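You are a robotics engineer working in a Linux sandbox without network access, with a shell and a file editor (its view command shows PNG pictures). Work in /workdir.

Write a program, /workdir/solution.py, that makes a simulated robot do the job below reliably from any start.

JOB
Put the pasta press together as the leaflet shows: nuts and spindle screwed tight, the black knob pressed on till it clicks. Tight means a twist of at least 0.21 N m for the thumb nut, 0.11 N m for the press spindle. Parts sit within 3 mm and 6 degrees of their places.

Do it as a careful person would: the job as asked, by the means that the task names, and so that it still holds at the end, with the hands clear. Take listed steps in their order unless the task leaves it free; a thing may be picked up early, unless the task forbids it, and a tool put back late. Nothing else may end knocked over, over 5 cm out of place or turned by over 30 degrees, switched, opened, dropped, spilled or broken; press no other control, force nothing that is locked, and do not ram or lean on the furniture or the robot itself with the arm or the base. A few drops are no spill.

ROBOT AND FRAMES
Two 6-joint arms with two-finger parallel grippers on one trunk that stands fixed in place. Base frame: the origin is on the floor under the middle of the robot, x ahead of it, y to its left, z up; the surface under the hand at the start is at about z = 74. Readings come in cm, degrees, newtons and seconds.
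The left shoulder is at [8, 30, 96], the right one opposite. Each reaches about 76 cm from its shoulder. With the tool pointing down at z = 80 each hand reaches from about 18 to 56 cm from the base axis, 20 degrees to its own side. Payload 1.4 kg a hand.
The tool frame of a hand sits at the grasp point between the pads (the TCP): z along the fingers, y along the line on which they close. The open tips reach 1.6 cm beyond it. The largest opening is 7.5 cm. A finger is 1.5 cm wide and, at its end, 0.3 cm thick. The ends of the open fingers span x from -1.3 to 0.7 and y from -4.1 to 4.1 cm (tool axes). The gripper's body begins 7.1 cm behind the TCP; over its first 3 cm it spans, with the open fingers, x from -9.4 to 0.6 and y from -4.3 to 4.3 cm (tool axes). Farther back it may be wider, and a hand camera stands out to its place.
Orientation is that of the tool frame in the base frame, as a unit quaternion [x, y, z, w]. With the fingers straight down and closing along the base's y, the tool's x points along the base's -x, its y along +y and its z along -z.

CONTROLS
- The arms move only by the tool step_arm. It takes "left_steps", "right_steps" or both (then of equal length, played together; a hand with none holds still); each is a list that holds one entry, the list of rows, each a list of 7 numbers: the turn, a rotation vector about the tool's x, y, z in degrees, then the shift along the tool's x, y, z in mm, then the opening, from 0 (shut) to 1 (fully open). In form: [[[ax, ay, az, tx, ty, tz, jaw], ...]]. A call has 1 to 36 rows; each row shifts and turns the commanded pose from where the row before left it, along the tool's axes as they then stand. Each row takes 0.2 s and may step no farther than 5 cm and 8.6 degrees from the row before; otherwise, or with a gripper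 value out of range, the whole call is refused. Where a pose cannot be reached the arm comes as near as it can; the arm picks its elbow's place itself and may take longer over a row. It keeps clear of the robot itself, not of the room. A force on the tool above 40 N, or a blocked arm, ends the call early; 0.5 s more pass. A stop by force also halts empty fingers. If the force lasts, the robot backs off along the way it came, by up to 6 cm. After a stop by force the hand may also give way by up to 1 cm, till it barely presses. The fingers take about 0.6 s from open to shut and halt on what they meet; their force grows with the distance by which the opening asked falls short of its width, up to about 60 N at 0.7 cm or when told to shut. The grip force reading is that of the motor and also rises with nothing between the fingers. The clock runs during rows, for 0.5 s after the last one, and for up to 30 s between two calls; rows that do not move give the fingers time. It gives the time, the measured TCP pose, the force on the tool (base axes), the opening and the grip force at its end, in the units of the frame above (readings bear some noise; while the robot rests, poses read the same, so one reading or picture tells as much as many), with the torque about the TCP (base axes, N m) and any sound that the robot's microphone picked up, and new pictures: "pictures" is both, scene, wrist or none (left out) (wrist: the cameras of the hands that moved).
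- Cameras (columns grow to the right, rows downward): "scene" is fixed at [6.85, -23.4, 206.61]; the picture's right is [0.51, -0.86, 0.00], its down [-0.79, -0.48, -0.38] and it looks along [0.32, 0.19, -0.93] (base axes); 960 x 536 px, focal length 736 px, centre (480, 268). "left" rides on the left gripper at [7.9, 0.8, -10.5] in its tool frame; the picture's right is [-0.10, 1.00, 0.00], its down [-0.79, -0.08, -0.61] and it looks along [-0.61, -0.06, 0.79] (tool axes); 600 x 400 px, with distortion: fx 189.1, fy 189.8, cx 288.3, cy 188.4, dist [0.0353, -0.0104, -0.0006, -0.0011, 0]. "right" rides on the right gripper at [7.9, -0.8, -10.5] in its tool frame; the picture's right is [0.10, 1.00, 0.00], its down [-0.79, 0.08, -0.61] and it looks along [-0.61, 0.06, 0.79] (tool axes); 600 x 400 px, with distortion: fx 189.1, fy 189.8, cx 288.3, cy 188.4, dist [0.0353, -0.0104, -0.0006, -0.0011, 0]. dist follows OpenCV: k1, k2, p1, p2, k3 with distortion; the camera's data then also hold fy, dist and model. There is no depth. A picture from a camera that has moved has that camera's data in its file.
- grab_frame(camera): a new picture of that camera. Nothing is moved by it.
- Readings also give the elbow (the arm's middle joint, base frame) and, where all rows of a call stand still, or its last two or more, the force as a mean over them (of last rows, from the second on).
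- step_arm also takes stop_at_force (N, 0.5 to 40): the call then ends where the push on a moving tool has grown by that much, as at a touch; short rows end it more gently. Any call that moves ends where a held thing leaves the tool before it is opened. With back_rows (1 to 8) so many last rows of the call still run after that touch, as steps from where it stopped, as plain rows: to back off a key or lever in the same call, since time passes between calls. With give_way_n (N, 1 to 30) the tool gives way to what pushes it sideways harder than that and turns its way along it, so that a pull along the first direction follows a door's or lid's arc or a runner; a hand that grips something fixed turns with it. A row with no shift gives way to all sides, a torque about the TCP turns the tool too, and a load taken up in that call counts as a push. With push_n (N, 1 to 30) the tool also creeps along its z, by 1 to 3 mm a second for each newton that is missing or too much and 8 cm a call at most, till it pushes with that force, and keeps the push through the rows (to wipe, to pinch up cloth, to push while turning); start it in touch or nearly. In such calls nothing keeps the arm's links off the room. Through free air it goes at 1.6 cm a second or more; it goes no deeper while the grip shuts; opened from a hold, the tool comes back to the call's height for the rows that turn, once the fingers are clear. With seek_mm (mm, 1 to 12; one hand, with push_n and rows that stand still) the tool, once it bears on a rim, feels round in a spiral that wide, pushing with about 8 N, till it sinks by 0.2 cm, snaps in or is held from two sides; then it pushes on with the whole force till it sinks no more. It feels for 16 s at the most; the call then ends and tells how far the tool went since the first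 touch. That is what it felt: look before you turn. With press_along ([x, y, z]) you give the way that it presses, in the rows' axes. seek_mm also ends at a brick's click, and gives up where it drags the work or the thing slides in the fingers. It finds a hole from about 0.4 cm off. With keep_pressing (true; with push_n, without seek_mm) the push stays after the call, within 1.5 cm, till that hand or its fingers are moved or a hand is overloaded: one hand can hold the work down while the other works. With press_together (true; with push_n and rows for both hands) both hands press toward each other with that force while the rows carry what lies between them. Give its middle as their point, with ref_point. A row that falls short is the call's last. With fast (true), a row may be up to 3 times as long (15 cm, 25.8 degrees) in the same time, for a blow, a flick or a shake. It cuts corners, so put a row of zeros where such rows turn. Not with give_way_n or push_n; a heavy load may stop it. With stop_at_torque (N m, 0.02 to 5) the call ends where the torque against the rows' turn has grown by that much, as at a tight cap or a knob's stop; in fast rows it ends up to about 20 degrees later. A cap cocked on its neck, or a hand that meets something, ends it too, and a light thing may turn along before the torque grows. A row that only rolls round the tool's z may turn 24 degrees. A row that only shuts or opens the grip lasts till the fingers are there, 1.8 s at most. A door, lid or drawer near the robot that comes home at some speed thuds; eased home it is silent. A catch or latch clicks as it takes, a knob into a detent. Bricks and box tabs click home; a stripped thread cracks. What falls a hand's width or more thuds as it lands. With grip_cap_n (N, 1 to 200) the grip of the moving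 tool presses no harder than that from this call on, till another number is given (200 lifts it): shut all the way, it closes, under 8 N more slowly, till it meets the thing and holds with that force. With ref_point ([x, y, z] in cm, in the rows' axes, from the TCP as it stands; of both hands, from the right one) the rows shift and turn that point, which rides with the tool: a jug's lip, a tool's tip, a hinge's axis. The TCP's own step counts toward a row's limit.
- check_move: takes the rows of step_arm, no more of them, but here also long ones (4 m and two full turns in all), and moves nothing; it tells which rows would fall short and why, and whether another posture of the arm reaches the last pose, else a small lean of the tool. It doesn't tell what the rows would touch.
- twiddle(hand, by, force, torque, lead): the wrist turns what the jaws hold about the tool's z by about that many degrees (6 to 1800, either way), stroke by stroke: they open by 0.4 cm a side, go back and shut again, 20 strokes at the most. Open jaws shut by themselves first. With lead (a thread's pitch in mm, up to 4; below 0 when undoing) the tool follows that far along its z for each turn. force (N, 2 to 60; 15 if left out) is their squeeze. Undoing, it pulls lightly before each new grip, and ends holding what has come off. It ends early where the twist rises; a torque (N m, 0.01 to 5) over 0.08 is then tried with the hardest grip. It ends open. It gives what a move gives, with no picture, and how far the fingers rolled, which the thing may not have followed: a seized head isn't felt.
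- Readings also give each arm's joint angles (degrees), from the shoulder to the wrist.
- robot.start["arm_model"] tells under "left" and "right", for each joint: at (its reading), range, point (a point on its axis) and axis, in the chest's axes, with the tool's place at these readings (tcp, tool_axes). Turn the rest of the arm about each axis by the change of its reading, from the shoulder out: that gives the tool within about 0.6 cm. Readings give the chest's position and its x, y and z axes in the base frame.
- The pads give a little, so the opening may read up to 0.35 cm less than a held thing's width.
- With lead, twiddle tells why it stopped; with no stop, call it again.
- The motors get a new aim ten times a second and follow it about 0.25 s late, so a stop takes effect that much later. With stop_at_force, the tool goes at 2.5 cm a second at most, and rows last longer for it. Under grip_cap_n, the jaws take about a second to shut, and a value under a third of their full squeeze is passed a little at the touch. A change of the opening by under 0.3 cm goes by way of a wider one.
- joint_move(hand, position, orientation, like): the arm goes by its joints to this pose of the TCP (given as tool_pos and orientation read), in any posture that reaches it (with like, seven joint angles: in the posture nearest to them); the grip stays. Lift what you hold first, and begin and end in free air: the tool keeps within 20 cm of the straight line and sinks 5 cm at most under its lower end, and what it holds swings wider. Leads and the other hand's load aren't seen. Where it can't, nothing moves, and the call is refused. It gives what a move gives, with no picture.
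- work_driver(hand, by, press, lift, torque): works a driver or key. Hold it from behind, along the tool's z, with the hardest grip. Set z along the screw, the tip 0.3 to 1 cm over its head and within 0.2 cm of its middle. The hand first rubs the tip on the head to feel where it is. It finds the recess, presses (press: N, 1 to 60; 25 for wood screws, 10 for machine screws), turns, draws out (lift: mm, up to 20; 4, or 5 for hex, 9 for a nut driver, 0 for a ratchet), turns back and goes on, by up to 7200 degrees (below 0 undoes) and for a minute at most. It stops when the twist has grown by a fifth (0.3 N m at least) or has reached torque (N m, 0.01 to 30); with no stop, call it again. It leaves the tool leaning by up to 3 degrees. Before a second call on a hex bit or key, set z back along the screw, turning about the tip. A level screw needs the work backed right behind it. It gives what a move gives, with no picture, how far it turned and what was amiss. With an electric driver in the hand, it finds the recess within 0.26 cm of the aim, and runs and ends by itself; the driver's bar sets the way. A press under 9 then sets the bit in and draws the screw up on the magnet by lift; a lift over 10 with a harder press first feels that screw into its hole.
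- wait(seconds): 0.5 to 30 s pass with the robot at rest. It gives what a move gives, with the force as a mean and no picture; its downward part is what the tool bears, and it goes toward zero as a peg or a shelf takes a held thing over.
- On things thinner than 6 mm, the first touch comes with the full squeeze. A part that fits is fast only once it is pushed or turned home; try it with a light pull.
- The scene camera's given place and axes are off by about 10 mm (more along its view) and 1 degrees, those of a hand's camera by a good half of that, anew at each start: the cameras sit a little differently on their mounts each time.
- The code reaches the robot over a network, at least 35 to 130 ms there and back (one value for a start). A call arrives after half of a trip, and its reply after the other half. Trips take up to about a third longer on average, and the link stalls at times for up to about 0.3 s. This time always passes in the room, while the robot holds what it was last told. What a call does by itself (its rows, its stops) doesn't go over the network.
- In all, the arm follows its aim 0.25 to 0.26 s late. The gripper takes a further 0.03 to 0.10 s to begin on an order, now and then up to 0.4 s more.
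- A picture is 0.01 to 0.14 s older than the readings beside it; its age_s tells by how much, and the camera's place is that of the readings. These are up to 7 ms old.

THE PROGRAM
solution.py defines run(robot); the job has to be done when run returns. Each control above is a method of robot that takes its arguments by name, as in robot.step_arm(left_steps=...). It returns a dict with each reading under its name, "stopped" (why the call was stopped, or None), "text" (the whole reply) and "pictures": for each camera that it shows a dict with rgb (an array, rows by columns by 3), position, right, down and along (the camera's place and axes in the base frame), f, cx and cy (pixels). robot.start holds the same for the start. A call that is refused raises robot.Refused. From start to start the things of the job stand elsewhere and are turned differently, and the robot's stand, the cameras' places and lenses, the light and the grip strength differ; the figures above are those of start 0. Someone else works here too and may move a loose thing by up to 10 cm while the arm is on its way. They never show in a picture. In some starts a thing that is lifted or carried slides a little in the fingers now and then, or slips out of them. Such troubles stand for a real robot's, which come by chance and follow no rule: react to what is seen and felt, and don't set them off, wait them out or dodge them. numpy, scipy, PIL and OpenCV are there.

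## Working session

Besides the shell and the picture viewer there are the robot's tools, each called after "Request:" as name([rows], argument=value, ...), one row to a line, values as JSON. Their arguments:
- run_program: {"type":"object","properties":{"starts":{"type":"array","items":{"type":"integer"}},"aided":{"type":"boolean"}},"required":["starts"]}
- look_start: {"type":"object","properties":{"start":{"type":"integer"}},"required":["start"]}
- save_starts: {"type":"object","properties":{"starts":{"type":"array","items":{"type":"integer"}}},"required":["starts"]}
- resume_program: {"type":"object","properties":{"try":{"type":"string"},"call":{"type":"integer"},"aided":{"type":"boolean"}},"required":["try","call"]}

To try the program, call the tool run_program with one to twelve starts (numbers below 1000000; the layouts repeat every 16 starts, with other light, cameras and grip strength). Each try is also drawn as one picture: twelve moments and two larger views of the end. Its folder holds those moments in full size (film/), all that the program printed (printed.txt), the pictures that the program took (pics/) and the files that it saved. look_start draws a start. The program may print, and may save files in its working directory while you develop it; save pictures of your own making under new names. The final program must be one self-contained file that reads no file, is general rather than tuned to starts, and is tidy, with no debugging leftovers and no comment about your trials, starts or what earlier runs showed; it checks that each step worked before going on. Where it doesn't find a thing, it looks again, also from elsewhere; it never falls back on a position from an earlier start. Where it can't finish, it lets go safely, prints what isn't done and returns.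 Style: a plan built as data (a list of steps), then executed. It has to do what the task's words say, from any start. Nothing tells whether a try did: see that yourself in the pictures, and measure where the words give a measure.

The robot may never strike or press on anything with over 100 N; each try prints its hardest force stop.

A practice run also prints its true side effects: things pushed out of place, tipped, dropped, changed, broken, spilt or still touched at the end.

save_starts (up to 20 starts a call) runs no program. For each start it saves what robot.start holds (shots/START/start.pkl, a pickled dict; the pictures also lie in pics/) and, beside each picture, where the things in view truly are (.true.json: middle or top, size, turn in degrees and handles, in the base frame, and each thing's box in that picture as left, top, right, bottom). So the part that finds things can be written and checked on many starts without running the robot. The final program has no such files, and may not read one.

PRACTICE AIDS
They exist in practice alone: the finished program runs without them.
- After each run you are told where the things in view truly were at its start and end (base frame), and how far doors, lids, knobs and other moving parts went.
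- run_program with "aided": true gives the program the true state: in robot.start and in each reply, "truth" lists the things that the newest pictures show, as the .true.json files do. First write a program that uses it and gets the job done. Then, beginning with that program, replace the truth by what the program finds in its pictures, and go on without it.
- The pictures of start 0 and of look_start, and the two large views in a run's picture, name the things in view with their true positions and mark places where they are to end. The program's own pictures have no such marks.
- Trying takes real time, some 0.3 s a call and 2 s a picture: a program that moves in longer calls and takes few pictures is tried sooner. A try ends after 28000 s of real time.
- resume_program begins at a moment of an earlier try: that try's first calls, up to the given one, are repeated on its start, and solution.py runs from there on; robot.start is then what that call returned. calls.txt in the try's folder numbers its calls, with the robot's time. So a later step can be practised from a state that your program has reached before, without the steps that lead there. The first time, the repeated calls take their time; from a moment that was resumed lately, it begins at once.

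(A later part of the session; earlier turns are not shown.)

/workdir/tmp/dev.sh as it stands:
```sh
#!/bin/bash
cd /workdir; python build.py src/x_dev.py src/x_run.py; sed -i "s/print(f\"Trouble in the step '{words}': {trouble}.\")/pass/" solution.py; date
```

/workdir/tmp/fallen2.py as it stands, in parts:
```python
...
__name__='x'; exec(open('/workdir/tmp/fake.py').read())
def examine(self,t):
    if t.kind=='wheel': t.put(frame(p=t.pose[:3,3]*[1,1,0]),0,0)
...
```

```bash
cd /workdir && diff -r old/src_040 src | grep -v pycache | head -400
```

```text
diff -r old/src_040/c_models.py src/c_models.py
16c16,17
<             + [Lathe([(0.45, 1.805), (0, 1.805)], HOLLOW, (0, y)) for y in (-POST_Y, POST_Y)],
---
>             + [Lathe([(0.45, 1.805), (0, 1.805)], HOLLOW, (0, y)) for y in (-POST_Y, POST_Y)]
>             + [Lathe([(0, -0.005), (r, -0.005)], HOLLOW, (0, y)) for r, y in ((0.45, -POST_Y), (0.86, 0), (0.45, POST_Y))],
33,34c34,36
< FALLEN_TILTS = {"die": [90], "barrel": [90], "piston": [90, 114], "spindle": [90], "nut": [90, 180], "knob": [90, 180]}
< PROPPED_TILTS = [25, 50, 70, 110, 130, 155]
---
> FALLEN_TILTS = {"die": [90, 180], "barrel": [90], "piston": [90, 114], "yoke": [8, 30, 90, 180], "nut": [90, 180],
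>                 "spindle": [90], "wheel": [180], "knob": [90, 135, 180]}
> PROPPED_TILTS = [11, 25, 50, 70, 110, 130, 155, 169]
73a76
> RADIUS = {kind: np.linalg.norm(points - MIDDLE[kind], axis=1).max() for kind, points in SKIN.items()}
76c79
< def resting(kind, towards, tilt):
---
> def resting(kind, towards, tilt, spin=0):
78c81
<     R = turn("z", towards) @ turn("y", tilt)
---
>     R = turn("z", towards) @ turn("y", tilt) @ turn("z", spin)
diff -r old/src_040/d_picture.py src/d_picture.py
61a62
>         self.steely = ramp(u + v, 0.9, 0.2).astype(np.float32)
diff -r old/src_040/e_world.py src/e_world.py
51c51
<         self.known = self.handled = self.mounted = False
---
>         self.known = self.disturbed = self.mounted = False
58c58
<     def put_on_table(self, pose):
---
>     def put_on_table(self, pose, doubt=1.0):
60c60
<         self.loosen_on_table(5, 0.4)
---
>         self.loosen_on_table(5 * doubt, 0.4 * doubt)
171c171
<     def gap(self, thing, pose):
---
>     def gap(self, thing, pose, without=()):
175c175
<                    for other in self.known() if other is not thing for solid in other.solids)
---
>                    for other in self.known() if other not in (thing, *without) for solid in other.solids)
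diff -r old/src_040/f_find.py src/f_find.py
5c5
< TILE, LEAST_SCORE = 8.0, 0.33
---
> TILE, LEAST_SCORE, SURE_SCORE = 8.0, 0.33, 0.41
8c8,10
< TABLE, LEDGES = Floor(0.0, np.inf, ROOM), [Floor(1.35, (5.7, 9.2), GREEN), Floor(16.0, (2.0, 7.1), RED)]
---
> TABLE, PLATE = Floor(0.0, np.inf, ROOM), Floor(1.35, (5.7, 9.2), GREEN)
> YOKE_TOP, WHEEL_TOP = Floor(16.0, (2.0, 7.1), RED), Floor(19.85, (4.0, 4.0), RED)
> LEDGES = {"nut": [PLATE, YOKE_TOP], "knob": [PLATE, YOKE_TOP, WHEEL_TOP]}
121c123
<     return [TABLE] + LEDGES * (thing.handled and thing.kind in ("nut", "knob"))
---
>     return [TABLE] + LEDGES.get(thing.kind, []) * thing.disturbed
124c126
< def find_thing(world, views, thing, rests):
---
> def find_thing(world, views, thing, rests, least):
129c131
<                   if score > LEAST_SCORE and max(world.gap(thing, shifted(pose, up * UP)) for up in (0, 3)) > -0.6)
---
>                   if score > least and max(world.gap(thing, shifted(pose, up * UP)) for up in (0, 3)) > -0.6)
144a147,179
> 
> 
> def best_nearby(view, kind, pose):
>     """Slide a part to where the picture is most like its paint inside the outline and least outside: that contrast, and the pose."""
>     picture, paint, shifts = view.picture, PAINT[kind], square(0.4, 0.03) * RADIUS[kind]
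>     outline = Outline(picture, view.camera, [(SHAPES[kind], pose)], [0])
>     outline.keep(outline.outer == ROOM)
>     if len(outline.body) < 12:
>         return 0.0, pose
>     pixels = picture.project(np.float32(outline.seen) + np.float32(shifts @ view.camera[:3, :3])[:, None])
>     like = picture.score[paint] if paint in SCORED else 2.3 * picture.steely
>     contrast = sum(np.clip(sample(like, pixels - out) - sample(like, pixels + out), -1, 1).mean(1)
>                    for out in (2 * outline.normal, 4 * outline.normal))
>     return contrast.max(), shifted(pose, shifts[contrast.argmax()])
> 
> 
> def wrong_face(view, thing):
>     """Whether a view shows another face than the pose says. Only the die's top has holes, and only the yoke's has brass."""
>     picture, middle = view.picture, MIDDLE[thing.kind]
>     facing = unit(apply(inv(thing.pose), view.camera[:3, 3]) - middle)[2]
>     if thing.kind not in ("die", "yoke") or abs(facing) < 0.45:
>         return False
>     pixels = picture.project(apply(inv(view.camera) @ thing.pose, square(1.2, 0.1) + 2 * middle * (facing > 0))).reshape(25, 25, 2)
>     shade = np.log(sample(picture.rgb, pixels).sum(2) + 24)
>     holes = (shade - cv2.GaussianBlur(shade, (0, 0), 2.5)).std() > 0.035
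>     brass = sample(picture.score[BRASS], pixels).mean() > 0.12
>     thing.debug = (facing, (shade - cv2.GaussianBlur(shade, (0, 0), 2.5)).std(), sample(picture.score[BRASS], pixels).mean())  # dev
>     return (holes if thing.kind == "die" else brass) != (facing > 0)
> 
> 
> def merit_at_rest(world, view, thing, pose):
>     thing.put_on_table(pose)
>     return merit(world, [view], thing) - 0.3 * wrong_face(view, thing)
diff -r old/src_040/g_plan.py src/g_plan.py
116c116
<                 for aside in (0, 4 * home, 9 * home, 15 * home, 4 * back, 9 * back, 8 * front):
---
>                 for aside in (0, 4 * home, 9 * home, 15 * home, 4 * back, 9 * back, 8 * front, -8 * front):
diff -r old/src_040/h_hands.py src/h_hands.py
78c78
<         thing.handled, self.gripped[hand] = True, arm.opening
---
>         thing.known, self.gripped[hand] = True, arm.opening
145,148c145,149
<         """Go to a pose by a clear way."""
<         arm = self.world.arms[hand]
<         space = Space(self.world, arm, max(arm.opening, self.jaw[hand]))
<         for waypoints, pace in space.route(goal):
---
>         """Go to a pose by a clear way. Empty fingers close no further till they are out in the open."""
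>         arm, jaw = self.world.arms[hand], self.jaw[hand]
>         widest = max(arm.opening, jaw)
>         for stretch, (waypoints, pace) in enumerate(Space(self.world, arm, widest).route(goal)):
>             self.jaw[hand] = widest if stretch == 0 and not self.world.held(hand) else jaw
diff -r old/src_040/i_eyes.py src/i_eyes.py
5c5,6
< FURTHER_LOOKOUTS = [((55, 26, 96), -30, 25), ((50, 38, 95), 10, 15), ((35, 36, 95), 10, 0), ((34, 15, 96), -35, 3)]
---
> FURTHER_LOOKOUTS = [((55, 26, 96), -30, 25), ((50, 38, 95), 10, 15), ((31, 36, 95), 55, 0), ((35, 36, 95), 10, 0),
>                     ((31, 33, 95), -75, 0), ((34, 15, 96), -35, 3)]
6a8,9
> # Parts whose two ends look alike from above, and the angle to their axis at which they can be told apart.
> SECOND_LOOK = {"die": 0, "nut": 90, "knob": 90}
14,28c17,36
< def rests(thing, azimuths=range(0, 360, 12), propped=False):
<     """The poses in which a part may be met on the table. One that has been in a hand may have fallen over."""
<     upright = frame(p=STAND_FLOOR * UP * (thing.kind == "spindle"))
<     tilts = FALLEN_TILTS.get(thing.kind, []) * thing.handled + (PROPPED_TILTS if propped else [])
<     return (turned(upright, TURN_PERIOD.get(thing.kind, 0), 8)
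<             + [resting(thing.kind, towards, tilt) for tilt in tilts for towards in ([0] if tilt == 180 else azimuths)])
< 
< 
< def rests_nearby(world, thing):
<     """The poses that a fallen part may have about where it was found."""
<     middle, azimuths = apply(thing.pose, MIDDLE[thing.kind]), azimuth(thing.pose[:3, 2]) + np.arange(0, 360, 20)
<     poses = [shifted(rest, [*middle[:2], floor.z]) for floor in floors(thing)
<              if -1 < middle[2] - floor.z < 7 and (np.abs(middle[:2]) < floor.reach).all()
<              for rest in rests(thing, azimuths, propped=floor is TABLE and world.gap(thing, thing.pose) < 0.8)]
<     return [pose for pose in poses if world.gap(thing, pose) > -0.55] or [thing.pose]
---
> def rests(thing, step=12.0, propped=False):
>     """The poses in which a part may be met on the table. One that has been disturbed may have fallen over."""
>     kind, period = thing.kind, TURN_PERIOD.get(thing.kind, 0)
>     poses = turned(frame(p=STAND_FLOOR * UP * (kind == "spindle")), period, 8)
>     for tilt in FALLEN_TILTS[kind] * thing.disturbed + (PROPPED_TILTS if propped else []):
>         if tilt == 180:
>             poses += turned(resting(kind, 0, tilt), period, 8)
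>         else:
>             poses += [resting(kind, towards, tilt, spin) for towards in np.arange(0, 360, step) for spin in {0, period / 2}]
>     return poses
> 
> 
> def likely_rests(world, view, thing):
>     """The poses that a fallen part may have about where it was found, those first whose colours suit a view."""
>     middle, near_things = apply(thing.pose, MIDDLE[thing.kind]), world.gap(thing, thing.pose) < 0.8
>     found = [best_nearby(view, thing.kind, shifted(rest, [*middle[:2], floor.z])) for floor in floors(thing)
>              if -1 < middle[2] - floor.z < 8 and (np.abs(middle[:2]) < floor.reach).all()
>              for rest in rests(thing, 28 / RADIUS[thing.kind], near_things and floor is TABLE and PAINT[thing.kind] in SCORED)]
>     poses = (pose for _, pose in sorted(found, key=lambda entry: -entry[0]) if world.gap(thing, pose, world.loose()) > -0.55)
>     return list(islice(poses, 50 if PAINT[thing.kind] in SCORED else 1)) or [thing.pose]
67,68c75,76
<     def find_missing(self, views):
<         things = self.world.things
---
>     def find_missing(self, views, least=LEAST_SCORE):
>         things, stand = self.world.things, self.world.things["stand"]
70,72c78,81
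<             if find_thing(self.world, views, thing, rests(thing)) and thing.kind == "spindle" and not thing.handled:
<                 things["stand"].known = True
<                 things["stand"].put(frame(p=thing.pose[:3, 3] * [1, 1, 0]), (0, 0, 10), (0.2, 0.2, 0))
---
>             found = find_thing(self.world, views, thing, rests(thing), least)
>             if found and thing.kind == "spindle" and not (thing.disturbed and stand.known):
>                 stand.known = True
>                 stand.put(frame(p=thing.pose[:3, 3] * [1, 1, 0]), (0, 0, 10), (0.2, 0.2, 0))
81,82c90,91
<         views, fallen = [], [thing for thing in self.missing() if thing.handled]
<         for lookouts in (LOOKOUTS, FURTHER_LOOKOUTS):
---
>         views, fallen = [], [thing for thing in self.missing() if thing.disturbed]
>         for lookouts, least in ((LOOKOUTS, SURE_SCORE), (FURTHER_LOOKOUTS, LEAST_SCORE)):
93c102,104
<             self.find_missing(views)
---
>             self.find_missing(views, least)
>         for thing in self.missing():
>             thing.disturbed = True
95c106
<             if thing.known and thing.kind in FALLEN_TILTS:
---
>             if thing.known:
98,104c109,113
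<     def examine(self, thing):
<         """Tell from close by how a fallen part lies: from above along which line, from its side which end is which."""
<         world, middle = self.world, apply(thing.pose, MIDDLE[thing.kind])
<         poses = rests_nearby(world, thing)
<         merits = np.zeros(len(poses))
<         for slants in [(25, 40, 55)] + [(62, 70)] * (180 in FALLEN_TILTS[thing.kind]):
<             hand = self.inspect(middle, slants, across=thing.pose[:3, 2] * [1, 1, 0] * merits.any())
---
>     def examine(self, thing, expected_axis=(0, 0, 0)):
>         """Tell from close by how a fallen part lies: from above along which line, from lower down which end is which."""
>         world, poses, merits, across = self.world, [], 0.0, np.zeros(3)
>         for slant in [25] + [64] * (thing.kind in SECOND_LOOK):
>             hand = self.inspect(apply(thing.pose, SKIN[thing.kind][::5]), slant, across)
106,113c115,122
<             views = self.look(hand)
<             thing.known = True
<             for k, pose in enumerate(poses):
<                 thing.put_on_table(pose)
<                 merits[k] += merit(world, views, thing)
<             note("  merits", merits)  # dev
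<             thing.put_on_table(poses[merits.argmax()])
<             thing.known = world.fit(views[0], need=thing, least=0.5)
---
>             view, = self.look(hand)
>             thing.known, poses = True, poses or likely_rests(world, view, thing)
>             merits += np.array([merit_at_rest(world, view, thing, pose) + 0.12 * pose[:3, 2] @ expected_axis for pose in poses])
>             note("  merits", [(round(float(merits[k]), 2), round(np.degrees(np.arccos(np.clip(poses[k][2, 2], -1, 1))))) for k in np.argsort(-merits)[:12]])  # dev
>             thing.put_on_table(poses[merits.argmax()], doubt=1.0 if len(poses) > 1 else 0.3)
>             if world.gap(thing, thing.pose) < 0.5:
>                 thing.loosen(5, 0.1, about=frame(p=MIDDLE[thing.kind]))
>             thing.known = world.fit(view, need=thing, least=0.45)
116,117c125,127
<         note("  examined", thing.known, thing.pose[:3, 3], thing.pose[:3, 2], views[0].support[thing])  # dev
<         dev_look(self, views)  # dev
---
>             across = turn("z", 90 - SECOND_LOOK.get(thing.kind, 0)) @ thing.pose[:3, 2] * [1, 1, 0]
>         note("  examined", thing.known, thing.pose[:3, 3], thing.pose[:3, 2], view.support[thing])  # dev
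>         dev_look(self, [view])  # dev
155,156c165,167
<     def inspect(self, point, slants=(22, 28, 35), across=(0, 0, 0)):
<         """Place the nearer hand to look down on a point, at a right angle to a line if one is given. Returns that hand."""
---
>     def inspect(self, points, slant=22, across=(0, 0, 0)):
>         """Place the nearer hand to look on some points, at about a slant and at a right angle to a line. Returns that hand."""
>         point, least = points.mean(0), 12 + np.ptp(points, axis=0).max() / 2
158,160c169,172
<         sides = [(turn("z", arm.bearing(point) + aside) @ turn("y", -slant) @ UP, slant / 20 + abs(aside) / 100)
<                  for aside in range(-100, 101, 20) for slant in slants]
<         eyes = [(point + distance * side, -cost - 3 * abs(side @ across)) for side, cost in sides for distance in (13, 16)]
---
>         sides = [(turn("z", arm.bearing(point) + aside) @ turn("y", -angle) @ UP, abs(angle - slant) / 20 + abs(aside) / 100)
>                  for aside in range(-100, 101, 20) for angle in (22, 28, 35, 48, 62, 70)]
>         eyes = [(point + (least + more) * side, -cost - (more / 10) ** 3 - 3 * abs(side @ across))
>                 for side, cost in sides for more in (0, 3, 10)]
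164c176
<         self.hands.travel(arm.hand, viewpoint(self.world, Space(self.world, arm, 0), picture, point + square(1, 1), eyes))
---
>         self.hands.travel(arm.hand, viewpoint(self.world, Space(self.world, arm, 0), picture, points, eyes))
diff -r old/src_040/j_tasks.py src/j_tasks.py
92c92,93
<     way, origin, heading, offset, arrived, tried = None, None, 0.0, np.zeros(3), False, ()
---
>     TURNING_LEANS, CROSSWISE = range(-135, 136, 5), (-80, 80)
>     way, origin, as_taken, heading, offset, arrived, tried = None, None, None, 0.0, np.zeros(3), False, ()
105c106
<             self.eyes.examine(self.thing)
---
>             self.eyes.examine(self.thing, self.thing.pose[:3, 2])
123,125c124
<         if self.spec.stop < POST_TOP - 6:
<             return [0]
<         return [-90, 90] if self.thing.kind == "yoke" else bearing + np.arange(-70, 71, 10)
---
>         return [0] if self.spec.stop < POST_TOP - 6 else bearing + np.arange(-70, 71, 10)
132a132,138
>     def upside_down(self):
>         return self.thing.pose[2, 2] < -0.8
> 
>     def overhang(self, tool):
>         """How far the part stands above the pinch of a tool pose."""
>         return apply(self.thing.pose, SKIN[self.thing.kind])[:, 2].max() - apply(tool, PINCH)[2]
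> 
135a142,146
>     def holds(self, lean):
>         """Tool poses, in the part's frame, that pinch it and lean by so much against its axis."""
>         height = self.grip.top - self.grip.height if self.upside_down() else self.grip.height
>         return [pinch_pose(height * UP, heading, lean) for heading in range(0, 360, 5)]
> 
137,141c148,150
<         """Tool poses that pinch the part from above where it has this pose, leaning by so much against its axis."""
<         height = self.grip.top - self.grip.height if self.thing.pose[2, 2] < -0.8 else self.grip.height
<         headings = (-90, 90) if self.thing.kind == "yoke" else range(0, 360, 5)
<         pinches = (pose @ pinch_pose(height * UP, heading, lean) for heading in headings)
<         return [pinch for pinch in pinches if pinch[2, 2] < 0 and abs(pinch[2, 1]) < 0.5]
---
>         """Those of the holds that come from above, with both tips clear of the table, where the part has this pose."""
>         return [pinch for pinch in pose @ self.holds(lean)
>                 if pinch[2, 2] < 0 and abs(pinch[2, 1]) < min((apply(pinch, PINCH)[2] - 0.6) / (self.gape() / 2 + 0.3), 0.6)]
152a162,165
>     def halfway_rests(self):
>         """The tilts, each with a spin, at which the part can be laid down to be taken anew."""
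>         return [(tilt, 0) for tilt in [0, 10] * (self.thing.kind != "spindle") + [90, 100] * (not self.upright())]
> 
155,158c168,171
<         kind, spot = self.thing.kind, wide.free_spot()
<         tilts = [0, 10] * (kind != "spindle") + [90, 100] * (not self.upright())
<         rests = [(tilt, shifted(resting(kind, wide.arm.bearing(spot) + aside, tilt), spot)) for tilt in tilts for aside in (-80, 80)]
<         for lean in range(-135, 136, 5):
---
>         spot = wide.free_spot()
>         rests = [(tilt, shifted(resting(self.thing.kind, wide.arm.bearing(spot) + aside, tilt, spin), spot))
>                  for tilt, spin in self.halfway_rests() for aside in self.CROSSWISE]
>         for lean in self.TURNING_LEANS:
186c199
<         above = grip.top - grip.height if self.upright() else grip.width / 2
---
>         above = grip.top - grip.height if self.upright() else self.overhang(self.way.pinch)
209a223
>         thing.known, thing.disturbed = False, True
211d224
<         self.origin, self.arrived = self.arm.tool.pose, False
212a226
>         self.origin, self.as_taken, self.arrived = self.arm.tool.pose, thing.local, False
218,221c232,234
<         local, level = self.thing.local, turn("z", self.heading + turned_by) @ DOWN
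<         axis = level @ local[:3, 2]
<         R = rot(unit(np.cross(axis, UP)) * np.arccos(np.clip(axis[2], -1, 1))) @ level
<         return turn("z", -wrap(azimuth(R @ local[:3, 0]), 180)) @ R if self.thing.kind == "yoke" else R
---
>         level = turn("z", self.heading + turned_by) @ DOWN
>         axis = level @ self.thing.local[:3, 2]
>         return rot(unit(np.cross(axis, UP)) * np.arccos(np.clip(axis[2], -1, 1))) @ level
289c302
<     def release(self):
---
>     def release(self, way_out=3 * UP):
293c306
<         self.glide(shifted(self.arm.tool.pose, 3 * UP))
---
>         self.glide(shifted(self.arm.tool.pose, way_out))
302c315
<                 self.eyes.inspect(self.spot(spec.seat + self.grip.top))
---
>                 self.eyes.inspect(self.spot(spec.seat + self.grip.top) + square(1, 1))
317a331,333
>     def way_out(self, tool):
>         return max(self.overhang(tool) + 1.5, 3) * UP
> 
318a335
>         """Set the part down as a tool pose would have it, had it not slid in the fingers."""
320,322c337,340
<         self.eyes.look(self.hand)
<         self.glide(shifted(pose, -0.15 * UP), pace=0.25, quiver=0.4)
<         self.release()
---
>         for up in (1.5, -0.15):
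>             self.eyes.look(self.hand)
>             self.glide(shifted(pose @ self.as_taken @ inv(self.thing.local), up * UP), pace=0.25, quiver=0.4)
>         self.release(self.way_out(pose))
351c369
<     FROM_ABOVE, SLACK = (True,), 0.8
---
>     FROM_ABOVE, SLACK, TURNING_LEANS = (True,), 0.8, range(-70, 121, 5)
366a385,407
> class SlideOn(SetDown):
>     """Slides the yoke over the posts. One that lies on its edge or its back is first stood on end."""
>     EDGE, CROSSWISE = Grip(2.5, 2.15, 3.6), (-80, 80, 180)
> 
>     @property
>     def grip(self):
>         return self.EDGE if abs(self.thing.pose[2, 0]) > 0.7 else super().grip
> 
>     def holds(self, lean):
>         lie = resting("yoke", 0, -90 * np.sign(self.thing.pose[2, 0]) if self.grip is self.EDGE else 180 * self.upside_down())
>         return [inv(lie) @ pinch_pose(self.grip.height * UP, heading, lean) for heading in (-90, 90)]
> 
>     def halfway_rests(self):
>         return [(0, 90)] + [(90, 90)] * (not self.upright())
> 
>     def placing_headings(self, bearing):
>         return [] if self.grip is self.EDGE or self.upside_down() else [-90, 90]
> 
>     def attitude(self, turned_by):
>         R = super().attitude(turned_by)
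>         return turn("z", -wrap(azimuth(R @ self.thing.local[:3, 0]), 180)) @ R
> 
> 
368,369c409,429
<     """Sets the wheel on the spindle, turned so that the hexagon takes it."""
<     HEXAGON_TOP, PLAY = 21.35, 9.5
---
>     """Sets the wheel on the spindle, turned so that the hexagon takes it. One on its back is first tipped over by its rim."""
>     HEXAGON_TOP, PLAY, RIM = 21.35, 9.5, Grip(1.9, 1.0, 2.3)
> 
>     @property
>     def grip(self):
>         return self.RIM if self.upside_down() else super().grip
```

```bash
cd /workdir && export OMP_NUM_THREADS=1 && sed -i 's/def examine(self,t):/def examine(self,t,*a):/' tmp/fallen.py tmp/fallen2.py && tmp/dev.sh && cat tmp/fk.sh && cat tmp/fake.py && cat tmp/fallen2.py
```

```text
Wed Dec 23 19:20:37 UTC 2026
#!/bin/bash
cd /workdir; export OMP_NUM_THREADS=1; (timeout 560 python tmp/fake.py 0,1,2,3,4,5,6,7 v > tmp/f0.txt 2>&1 &  timeout 560 python tmp/fake.py 8,9,10,11,12,13,14,15 v > tmp/f1.txt 2>&1; wait); grep -h -E "calls|FAIL|RAISE|Error|LIMIT" tmp/f0.txt tmp/f1.txt | uniq | cut -c1-150 | head -40
"""offline planning test: fake robot, perfect knowledge"""
import sys,json,os,traceback
os.environ['OMP_NUM_THREADS']='1'
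exec(open('/workdir/tmp/off.py').read())
VERB=len(sys.argv)>2
m.note=(lambda *a:print(*a)) if VERB else (lambda *a:None)
class Fake:
    class Refused(Exception): pass
    def __init__(s,S):
        s.start=pickle.load(open(f'/workdir/shots/{S}/start.pkl','rb')); s.r={k:v for k,v in s.start.items()}; s.n=0; s.t=0
        s.T={h:frame(Rotation.from_quat(s.r[h+'_orientation']).as_matrix(),s.r[h+'_tool_pos']) for h in SIDE}; s.worst=99
    def step_arm(s,**kw):
        s.n+=1; r=dict(s.r); r['stopped']=None; r['text']='heard: snap'
        for h in SIDE:
            for row in kw.get(h+'_steps',[[]])[0]:
                s.T[h]=s.T[h]@twist(np.r_[np.radians(row[:3]),np.array(row[3:6])/10]); s.t+=0.2
                held=s.w.held(h)
                r[h+'_opening']=max(row[6]*7.5,getattr(s,'width',0) if row[6]==0 else 0)
                q=inverse(h,s.T[h]); mg=min((q - JOINT_RANGE[:, 0]).min(), (JOINT_RANGE[:, 1] - q).min())
                s.worst=min(s.worst,mg)
                if mg<0.5 and VERB: print('  LIMIT',h,q.round(1),[f.name for f in traceback.extract_stack()[-7:-2]])
            r[h+'_tool_pos']=s.T[h][:3,3]; r[h+'_orientation']=Rotation.from_matrix(s.T[h][:3,:3]).as_quat(); r[h+'_joint angles']=np.insert(inverse(h,s.T[h]),2,0)
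        s.r=r; return r
class V:
    def __init__(s,arm): s.arm=arm
    support={}
m.agreement=lambda *a:1
SetDown.seen_seated=DropIn.seen_seated=lambda *a:True
def look(self,*hands,**k):
    self.hands.robot.n+=1; self.hands.robot.pics=getattr(self.hands.robot,'pics',0)+len(hands)
    return [V(self.world.arms[h]) for h in hands]
Eyes.look=look
def search(self):
    for t in self.missing(): t.known=True
Eyes.search=search
def shut(self):
    self.hands.robot.width=self.grip.width; self.hands.set_jaw(self.hand,0.0)
Task.shut=shut
Task.twist_felt=lambda self: 0.07+(0.5 if self.height<self.spec.seat else 0)
if VERB:
    def tinit(s,*a): Exception.__init__(s,*a); print('  RAISE',a,[(f.name,f.lineno) for f in traceback.extract_stack()[-6:-1]])
    Trouble.__init__=tinit
m.dev_key=lambda *a:None
for k in WEIGHT: WEIGHT[k]=0.0
FRICTION*=0.3
def layout(S,jitter=None):
    T={}
    for c in ('scene','left','right'):
        for t in json.load(open(f'/workdir/shots/{S}/pics/000_{c}.true.json'))['things']: T[(t['name'],tuple(t['centre']))]=t
    T=list(T.values()); names=[t['name'] for t in T]
    if 'press spindle' not in names: T.append(dict(name='press spindle',centre=[48.5,-38,80],yaw=-90,foot_top_z=[74.8,0]))
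    if 'leaflet' not in names: T.append(dict(name='leaflet',centre=[77,-5,80],yaw=-90,foot_top_z=[74,0]))
    return T
def make(S,things=None):
    f=Fake(S); w=World(THINGS); f.w=w; h=Hands(f,w); f.hands=h; e=Eyes(h)
    B=np.array([50,0 if S==13 else -5,74.])
    w.trunk.local=frame(p=-B); w.things['base'].known=True
    for a in w.arms.values(): a.tied=True
    T=things or layout(S); nuts=sorted([t for t in T if t['name']=='thumb nut'],key=lambda t:-t['centre'][1])
    for name,th in w.things.items():
        if th.kind in TRUE:
            t=nuts[name!='left nut'] if th.kind=='nut' else [t for t in T if t['name']==TRUE[th.kind]][0]
            th.put(frame(turn('z',t['yaw']+90),np.r_[t['centre'][:2],t['foot_top_z'][0]]-B),0,0); th.known=True
    st=w.things['stand']; st.known=True; st.put(frame(p=w.things['spindle'].pose[:3,3]*[1,1,0]),0,0)
    t=[t for t in T if t['name']=='leaflet'][0]; L=w.things['leaflet']; L.known=True
    L.put(frame(turn('z',t['yaw']+90),np.r_[t['centre'][:2],74]-B)@frame(p=(-9.5,0,0)),0,0)
    for hand in SIDE: h.follow(hand,[inverse(hand,station(hand,*LOOKOUTS[-1]))])
    return f,e
if __name__=='__main__':
  for S in map(int,sys.argv[1].split(',')):
    f,e=make(S); t0=time.time(); out=[]
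    for i,step in list(enumerate(PLAN))[1:]:
        task=step.task(e,step); t1=time.time(); m.note('==',step.words)
        ok=accomplish(task,step.words); out.append(f'{i}:{(task.hand or "-")[0]}{time.time()-t1:.0f}')
        if not ok: print('FAILED',step.words); break
    print(S,'calls',f.n,'pics',f.pics,'robot s',round(f.t),'cpu',round(time.time()-t0),'margin',round(f.worst,1),*out,flush=True)
import sys,copy
ARG=sys.argv[1:]; sys.argv=sys.argv[:2]+sys.argv[4:]
__name__='x'; exec(open('/workdir/tmp/fake.py').read())
def examine(self,t,*a):
    if t.kind=='wheel': t.put(frame(p=t.pose[:3,3]*[1,1,0]),0,0)
Eyes.examine=examine
msgs=[]; m.print=lambda s:msgs.append(s.split(': ')[-1][-22:])
cw=SetDown.choose_way
def choose(s):
    w=cw(s); msgs.append((w.hand[0],w.lean,round(float(w.cost),1))); return w
SetDown.choose_way=choose
rng=np.random.default_rng(int(ARG[2]))
CASES={'die':[180],'yoke':[180,90,30],'wheel':[180,180]}
for S in map(int,ARG[0].split(',')):
    f,e=make(S)
    for i,step in list(enumerate(PLAN))[1:-2]:
        kind=e.world.things[step.part].kind if step.part else None
        if not issubclass(step.task,SetDown): continue
        for tilt in CASES.get(kind,[]) if kind in ARG[1] else ():
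            e2=copy.deepcopy(e); t=e2.world.things[step.part]; t0=time.time()
            pts=Space(e2.world,e2.world.arms['left'],0,[t]).points
            while True:
                p=np.r_[rng.uniform(-20,12),rng.uniform(-20,20),0]; az=rng.uniform(-180,180)
                P=shifted(resting(kind,az,tilt),p)
                if e2.world.gap(t,P)>1.0: break
            t.put(P,0,0); msgs.clear(); task=step.task(e2,step); m.ATTEMPTS=4; ok=accomplish(task,step.words)
            print(S,kind,p[:2].round(),round(az),tilt,'OK' if ok else 'FAIL',round(time.time()-t0),[x for x in msgs if 'turned first' not in x and 'in sight' not in x],flush=True)
        accomplish(step.task(e,step),step.words)
```

```bash
cd /workdir && cat src/i_eyes.py src/k_run.py
```

```text
from h_hands import *  # build:drop

# Places for the left hand, mirrored for the right one: position, heading and lean.
LOOKOUTS = [((32, 23, 96), -12, 0), ((44, 17, 95.5), -15, 18), ((44, 28, 95), 5, 15)]
FURTHER_LOOKOUTS = [((55, 26, 96), -30, 25), ((50, 38, 95), 10, 15), ((31, 36, 95), 55, 0), ((35, 36, 95), 10, 0),
                    ((31, 33, 95), -75, 0), ((34, 15, 96), -35, 3)]
REST = ((36, 30, 96), 0, 15)
# Parts whose two ends look alike from above, and the angle to their axis at which they can be told apart.
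SECOND_LOOK = {"die": 0, "nut": 90, "knob": 90}


def station(hand, position, heading, lean):
    x, y, z = position
    return tool_pose((x, -SIDE[hand] * y - 3, z), -SIDE[hand] * heading, lean)


def rests(thing, step=12.0, propped=False):
    """The poses in which a part may be met on the table. One that has been disturbed may have fallen over."""
    kind, period = thing.kind, TURN_PERIOD.get(thing.kind, 0)
    poses = turned(frame(p=STAND_FLOOR * UP * (kind == "spindle")), period, 8)
    for tilt in FALLEN_TILTS[kind] * thing.disturbed + (PROPPED_TILTS if propped else []):
        if tilt == 180:
            poses += turned(resting(kind, 0, tilt), period, 8)
        else:
            poses += [resting(kind, towards, tilt, spin) for towards in np.arange(0, 360, step) for spin in {0, period / 2}]
    return poses


def likely_rests(world, view, thing):
    """The poses that a fallen part may have about where it was found, those first whose colours suit a view."""
    middle, near_things = apply(thing.pose, MIDDLE[thing.kind]), world.gap(thing, thing.pose) < 0.8
    found = [best_nearby(view, thing.kind, shifted(rest, [*middle[:2], floor.z])) for floor in floors(thing)
             if -1 < middle[2] - floor.z < 8 and (np.abs(middle[:2]) < floor.reach).all()
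             for rest in rests(thing, 28 / RADIUS[thing.kind], near_things and floor is TABLE and PAINT[thing.kind] in SCORED)]
    poses = (pose for _, pose in sorted(found, key=lambda entry: -entry[0]) if world.gap(thing, pose, world.loose()) > -0.55)
    return list(islice(poses, 50 if PAINT[thing.kind] in SCORED else 1)) or [thing.pose]


class Eyes:
    """Finds the things with the hands' cameras and keeps track of them."""

    def __init__(self, hands):
        self.hands, self.world = hands, hands.world

    def survey(self, shift):
        """Find the base, the leaflet and the parts, from high above them all."""
        world, hands = self.world, self.hands
        views = list(hands.views.values())
        for lookout in LOOKOUTS:
            for hand in SIDE:
                hands.follow(hand, [inverse(hand, shifted(station(hand, *lookout), shift))])
                hands.jaw[hand] = max(hands.jaw[hand] - 3.5, NEARLY_SHUT)
            views += hands.snap(*SIDE)
        found = find_base(world, views[:2] + views[4:6]) or find_base(world, views)
        hands.take(hands.reply)
        if not found:
            raise Trouble("the base of the press is not in sight")
        self.refit(views)
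        found = scan(world, views[2:], "leaflet's foot", turned(np.eye(4), 60, 3), 2.0)
        if not found or found[0][0] < 0.22:
            raise Trouble("the leaflet is not in sight")
        world.things["leaflet"].known = True
        world.things["leaflet"].put(found[0][1], 0, 0)
        self.find_missing(views)

    def refit(self, views):
        for view in views:
            self.world.recall(view)
            self.world.fit(view)
        self.hands.take(self.hands.reply)

    def missing(self):
        return [thing for thing in self.world.loose() if not thing.known]

    def find_missing(self, views, least=LEAST_SCORE):
        things, stand = self.world.things, self.world.things["stand"]
        for thing in self.missing():
            found = find_thing(self.world, views, thing, rests(thing), least)
            if found and thing.kind == "spindle" and not (thing.disturbed and stand.known):
                stand.known = True
                stand.put(frame(p=thing.pose[:3, 3] * [1, 1, 0]), (0, 0, 10), (0.2, 0.2, 0))
            note("  find", thing.kind, thing.known, thing.pose[:3, 3], thing.pose[:3, 2], getattr(thing, "debug", ""))  # dev
        left, right = things["left nut"], things["right nut"]
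        if right.known and not left.mounted and (not left.known or left.pose[1, 3] < right.pose[1, 3]):
            things.update({"left nut": right, "right nut": left})
        self.refit(views)

    def search(self):
        """Go over the table for the parts whose places are not known, from more and more sides."""
        views, fallen = [], [thing for thing in self.missing() if thing.disturbed]
        for lookouts, least in ((LOOKOUTS, SURE_SCORE), (FURTHER_LOOKOUTS, LEAST_SCORE)):
            if not self.missing():
                break
            for hand in SIDE:
                self.park(hand)
                self.hands.jaw[hand] = NEARLY_SHUT
            for lookout in lookouts:
                for hand in SIDE:
                    with suppress(Trouble):
                        self.hands.travel(hand, shifted(self.world.trunk.pose @ station(hand, *lookout), self.world.random.uniform(-1, 1, 3)))
                views += self.look(*SIDE)
            self.find_missing(views, least)
        for thing in self.missing():
            thing.disturbed = True
        for thing in fallen:
            if thing.known:
                self.examine(thing)

    def examine(self, thing, expected_axis=(0, 0, 0)):
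        """Tell from close by how a fallen part lies: from above along which line, from lower down which end is which."""
        world, poses, merits, across = self.world, [], 0.0, np.zeros(3)
        for slant in [25] + [64] * (thing.kind in SECOND_LOOK):
            hand = self.inspect(apply(thing.pose, SKIN[thing.kind][::5]), slant, across)
            thing.known = False
            view, = self.look(hand)
            thing.known, poses = True, poses or likely_rests(world, view, thing)
            merits += np.array([merit_at_rest(world, view, thing, pose) + 0.12 * pose[:3, 2] @ expected_axis for pose in poses])
            note("  merits", [(round(float(merits[k]), 2), round(np.degrees(np.arccos(np.clip(poses[k][2, 2], -1, 1))))) for k in np.argsort(-merits)[:12]])  # dev
            thing.put_on_table(poses[merits.argmax()], doubt=1.0 if len(poses) > 1 else 0.3)
            if world.gap(thing, thing.pose) < 0.5:
                thing.loosen(5, 0.1, about=frame(p=MIDDLE[thing.kind]))
            thing.known = world.fit(view, need=thing, least=0.45)
            if not thing.known:
                break
            across = turn("z", 90 - SECOND_LOOK.get(thing.kind, 0)) @ thing.pose[:3, 2] * [1, 1, 0]
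        note("  examined", thing.known, thing.pose[:3, 3], thing.pose[:3, 2], view.support[thing])  # dev
        dev_look(self, [view])  # dev

    def look(self, *hands, tries=1):
        """Take new pictures and learn from them."""
        for thing in self.world.known():
            if thing.parent is not None:
                thing.loosen_in_hand(1.2, 0.06)
            elif thing.kind in WEIGHT:
                thing.loosen_on_table(0.5, 0.02 if thing.mounted else 0.04)
        views = self.hands.snap(*hands)
        for view in views:
            self.world.fit(view, tries=tries)
            if any(find_slid(self.world, view, thing) for thing in self.world.held(view.arm.hand)):
                tries = 5
        dev_look(self, views)  # dev
        return views

    def check_around(self, hand, thing):
        """See that a part and its neighbours still are where they were."""
        view, = self.look(hand)
        for other in self.world.loose():
            if other.known and np.linalg.norm(other.pose[:3, 3] - thing.pose[:3, 3]) < 25:
                share = agreement(other, view.support)
                other.known = share > 0.45 if other is thing else share > 0.25 or not view.in_sight(other)
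                if not other.known:
                    other.missed_at.append(other.pose[:3, 3])
                    raise Trouble(f"the {other.kind} is not seen where it was")

    def observe(self, hand, middle, kind, work):
        """Place a hand to watch, from the side, what the other one does at a point in the given poses."""
        corners = box(*zip(SKIN[kind].min(0) - 1, SKIN[kind].max(0) + 1), ROOM).corners
        targets = np.vstack([middle + corners, [(0, 0, 6), (-5, -8, 1), (-5, 8, 1)]])
        eyes = [(middle + turn("z", a) @ [-r, 0, up], abs(np.sin(np.radians(a - heading_of(work[0])))) - r / 15)
                for a in SIDE[hand] * np.arange(0, 91, 15) for r, up in ((17, 7), (21, 8), (25, 9), (29, 9), (34, 9))]
        self.hands.jaw[hand] = NEARLY_SHUT
        space = Space(self.world, self.world.arms[hand], 0, other_poses=work + [self.world.arms[OTHER[hand]].tool.pose])
        self.hands.travel(hand, viewpoint(self.world, space, self.hands.views[hand].picture, targets, eyes))

    def inspect(self, points, slant=22, across=(0, 0, 0)):
        """Place the nearer hand to look on some points, at about a slant and at a right angle to a line. Returns that hand."""
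        point, least = points.mean(0), 12 + np.ptp(points, axis=0).max() / 2
        arm = min(self.world.arms.values(), key=lambda arm: np.linalg.norm(arm.root() - point))
        sides = [(turn("z", arm.bearing(point) + aside) @ turn("y", -angle) @ UP, abs(angle - slant) / 20 + abs(aside) / 100)
                 for aside in range(-100, 101, 20) for angle in (22, 28, 35, 48, 62, 70)]
        eyes = [(point + (least + more) * side, -cost - (more / 10) ** 3 - 3 * abs(side @ across))
                for side, cost in sides for more in (0, 3, 10)]
        self.park(OTHER[arm.hand])
        self.hands.jaw[arm.hand] = NEARLY_SHUT
        picture = self.hands.views[arm.hand].picture
        self.hands.travel(arm.hand, viewpoint(self.world, Space(self.world, arm, 0), picture, points, eyes))
        return arm.hand

    def park(self, hand):
        rest = self.world.trunk.pose @ station(hand, *REST)
        if np.linalg.norm(rest[:3, 3] - self.world.arms[hand].tool.pose[:3, 3]) > 2:
            self.hands.travel(hand, rest)
from j_tasks import *  # build:drop

# Heights are those of a part's foot above the table: where it meets its place, where it is let go, and where it rests.
Place = namedtuple("Place", "y entry stop seat")
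Thread = namedtuple("Thread", "hand y hold seat pitch twist")
Step = namedtuple("Step", "words task part spec", defaults=[None, None])

LEFT_POST = Thread("left", POST_Y, hold=1.4, seat=15.97, pitch=0.125, twist=0.21)
RIGHT_POST = Thread("right", -POST_Y, hold=1.4, seat=15.97, pitch=0.125, twist=0.21)
BUSH = Thread("right", 0, hold=6.6, seat=11.38, pitch=0.2, twist=0.11)

# The yoke rocks on the barrel, so neither nut is tightened before both are down.
PLAN = [
    Step("find the base and the parts", Survey),
    Step("lay the die in the base", LayIn, "die", Place(0, entry=6.25, stop=5.35, seat=4.97)),
    Step("stand the barrel over the die", SetDown, "barrel", Place(0, entry=6.95, stop=5.65, seat=5.7)),
    Step("put the piston in the barrel", DropIn, "piston", Place(0, entry=14.15, stop=10.8, seat=7.0)),
    Step("slide the yoke over the posts", SlideOn, "yoke", Place(0, entry=POST_TOP, stop=14.15, seat=14.2)),
    Step("set the left nut on its post", SetDown, "left nut", Place(POST_Y, entry=POST_TOP, stop=16.6, seat=16.73)),
    Step("run the left nut down", RunDown, "left nut", LEFT_POST),
    Step("set the right nut on its post", SetDown, "right nut", Place(-POST_Y, entry=POST_TOP, stop=16.6, seat=16.73)),
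    Step("tighten the right nut", Tighten, "right nut", RIGHT_POST),
    Step("tighten the left nut", Tighten, "left nut", LEFT_POST),
    Step("try the right nut again", Tighten, "right nut", RIGHT_POST),
    Step("set the spindle in the yoke", SetDown, "spindle", Place(0, entry=16.35, stop=12.5, seat=12.58)),
    Step("tighten the spindle", Tighten, "spindle", BUSH),
    Step("put the wheel on the spindle", KeyOn, "wheel", Place(0, entry=22.4, stop=18.9, seat=19.0)),
    Step("press the knob on", PressOn, "knob", Place(0, entry=22.4, stop=21.3, seat=21.4)),
    Step("take the hands away", StandClear),
]
THINGS = ["base", "leaflet", "yoke", "wheel", "die", "piston", "barrel", "spindle", "stand", "knob", "left nut", "right nut"]
ATTEMPTS = 10


def accomplish(task, words):
    for _ in range(ATTEMPTS):
        try:
            task.do()
            return True
        except Trouble as trouble:
            print(f"Trouble in the step '{words}': {trouble}.")
            note("TROUBLE", trouble)  # dev
    return False


def run(robot):
    eyes = Eyes(Hands(robot, World(THINGS)))
    for index, step in enumerate(PLAN):
        task = step.task(eyes, step)
        if not accomplish(task, step.words):
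            for retreat in (task.abandon, StandClear(eyes, step).do):
                with suppress(Trouble):
                    retreat()
            print("Not done: " + "; ".join(later.words for later in PLAN[index:]) + ".")
            return
    print("The pasta press is put together.")
```

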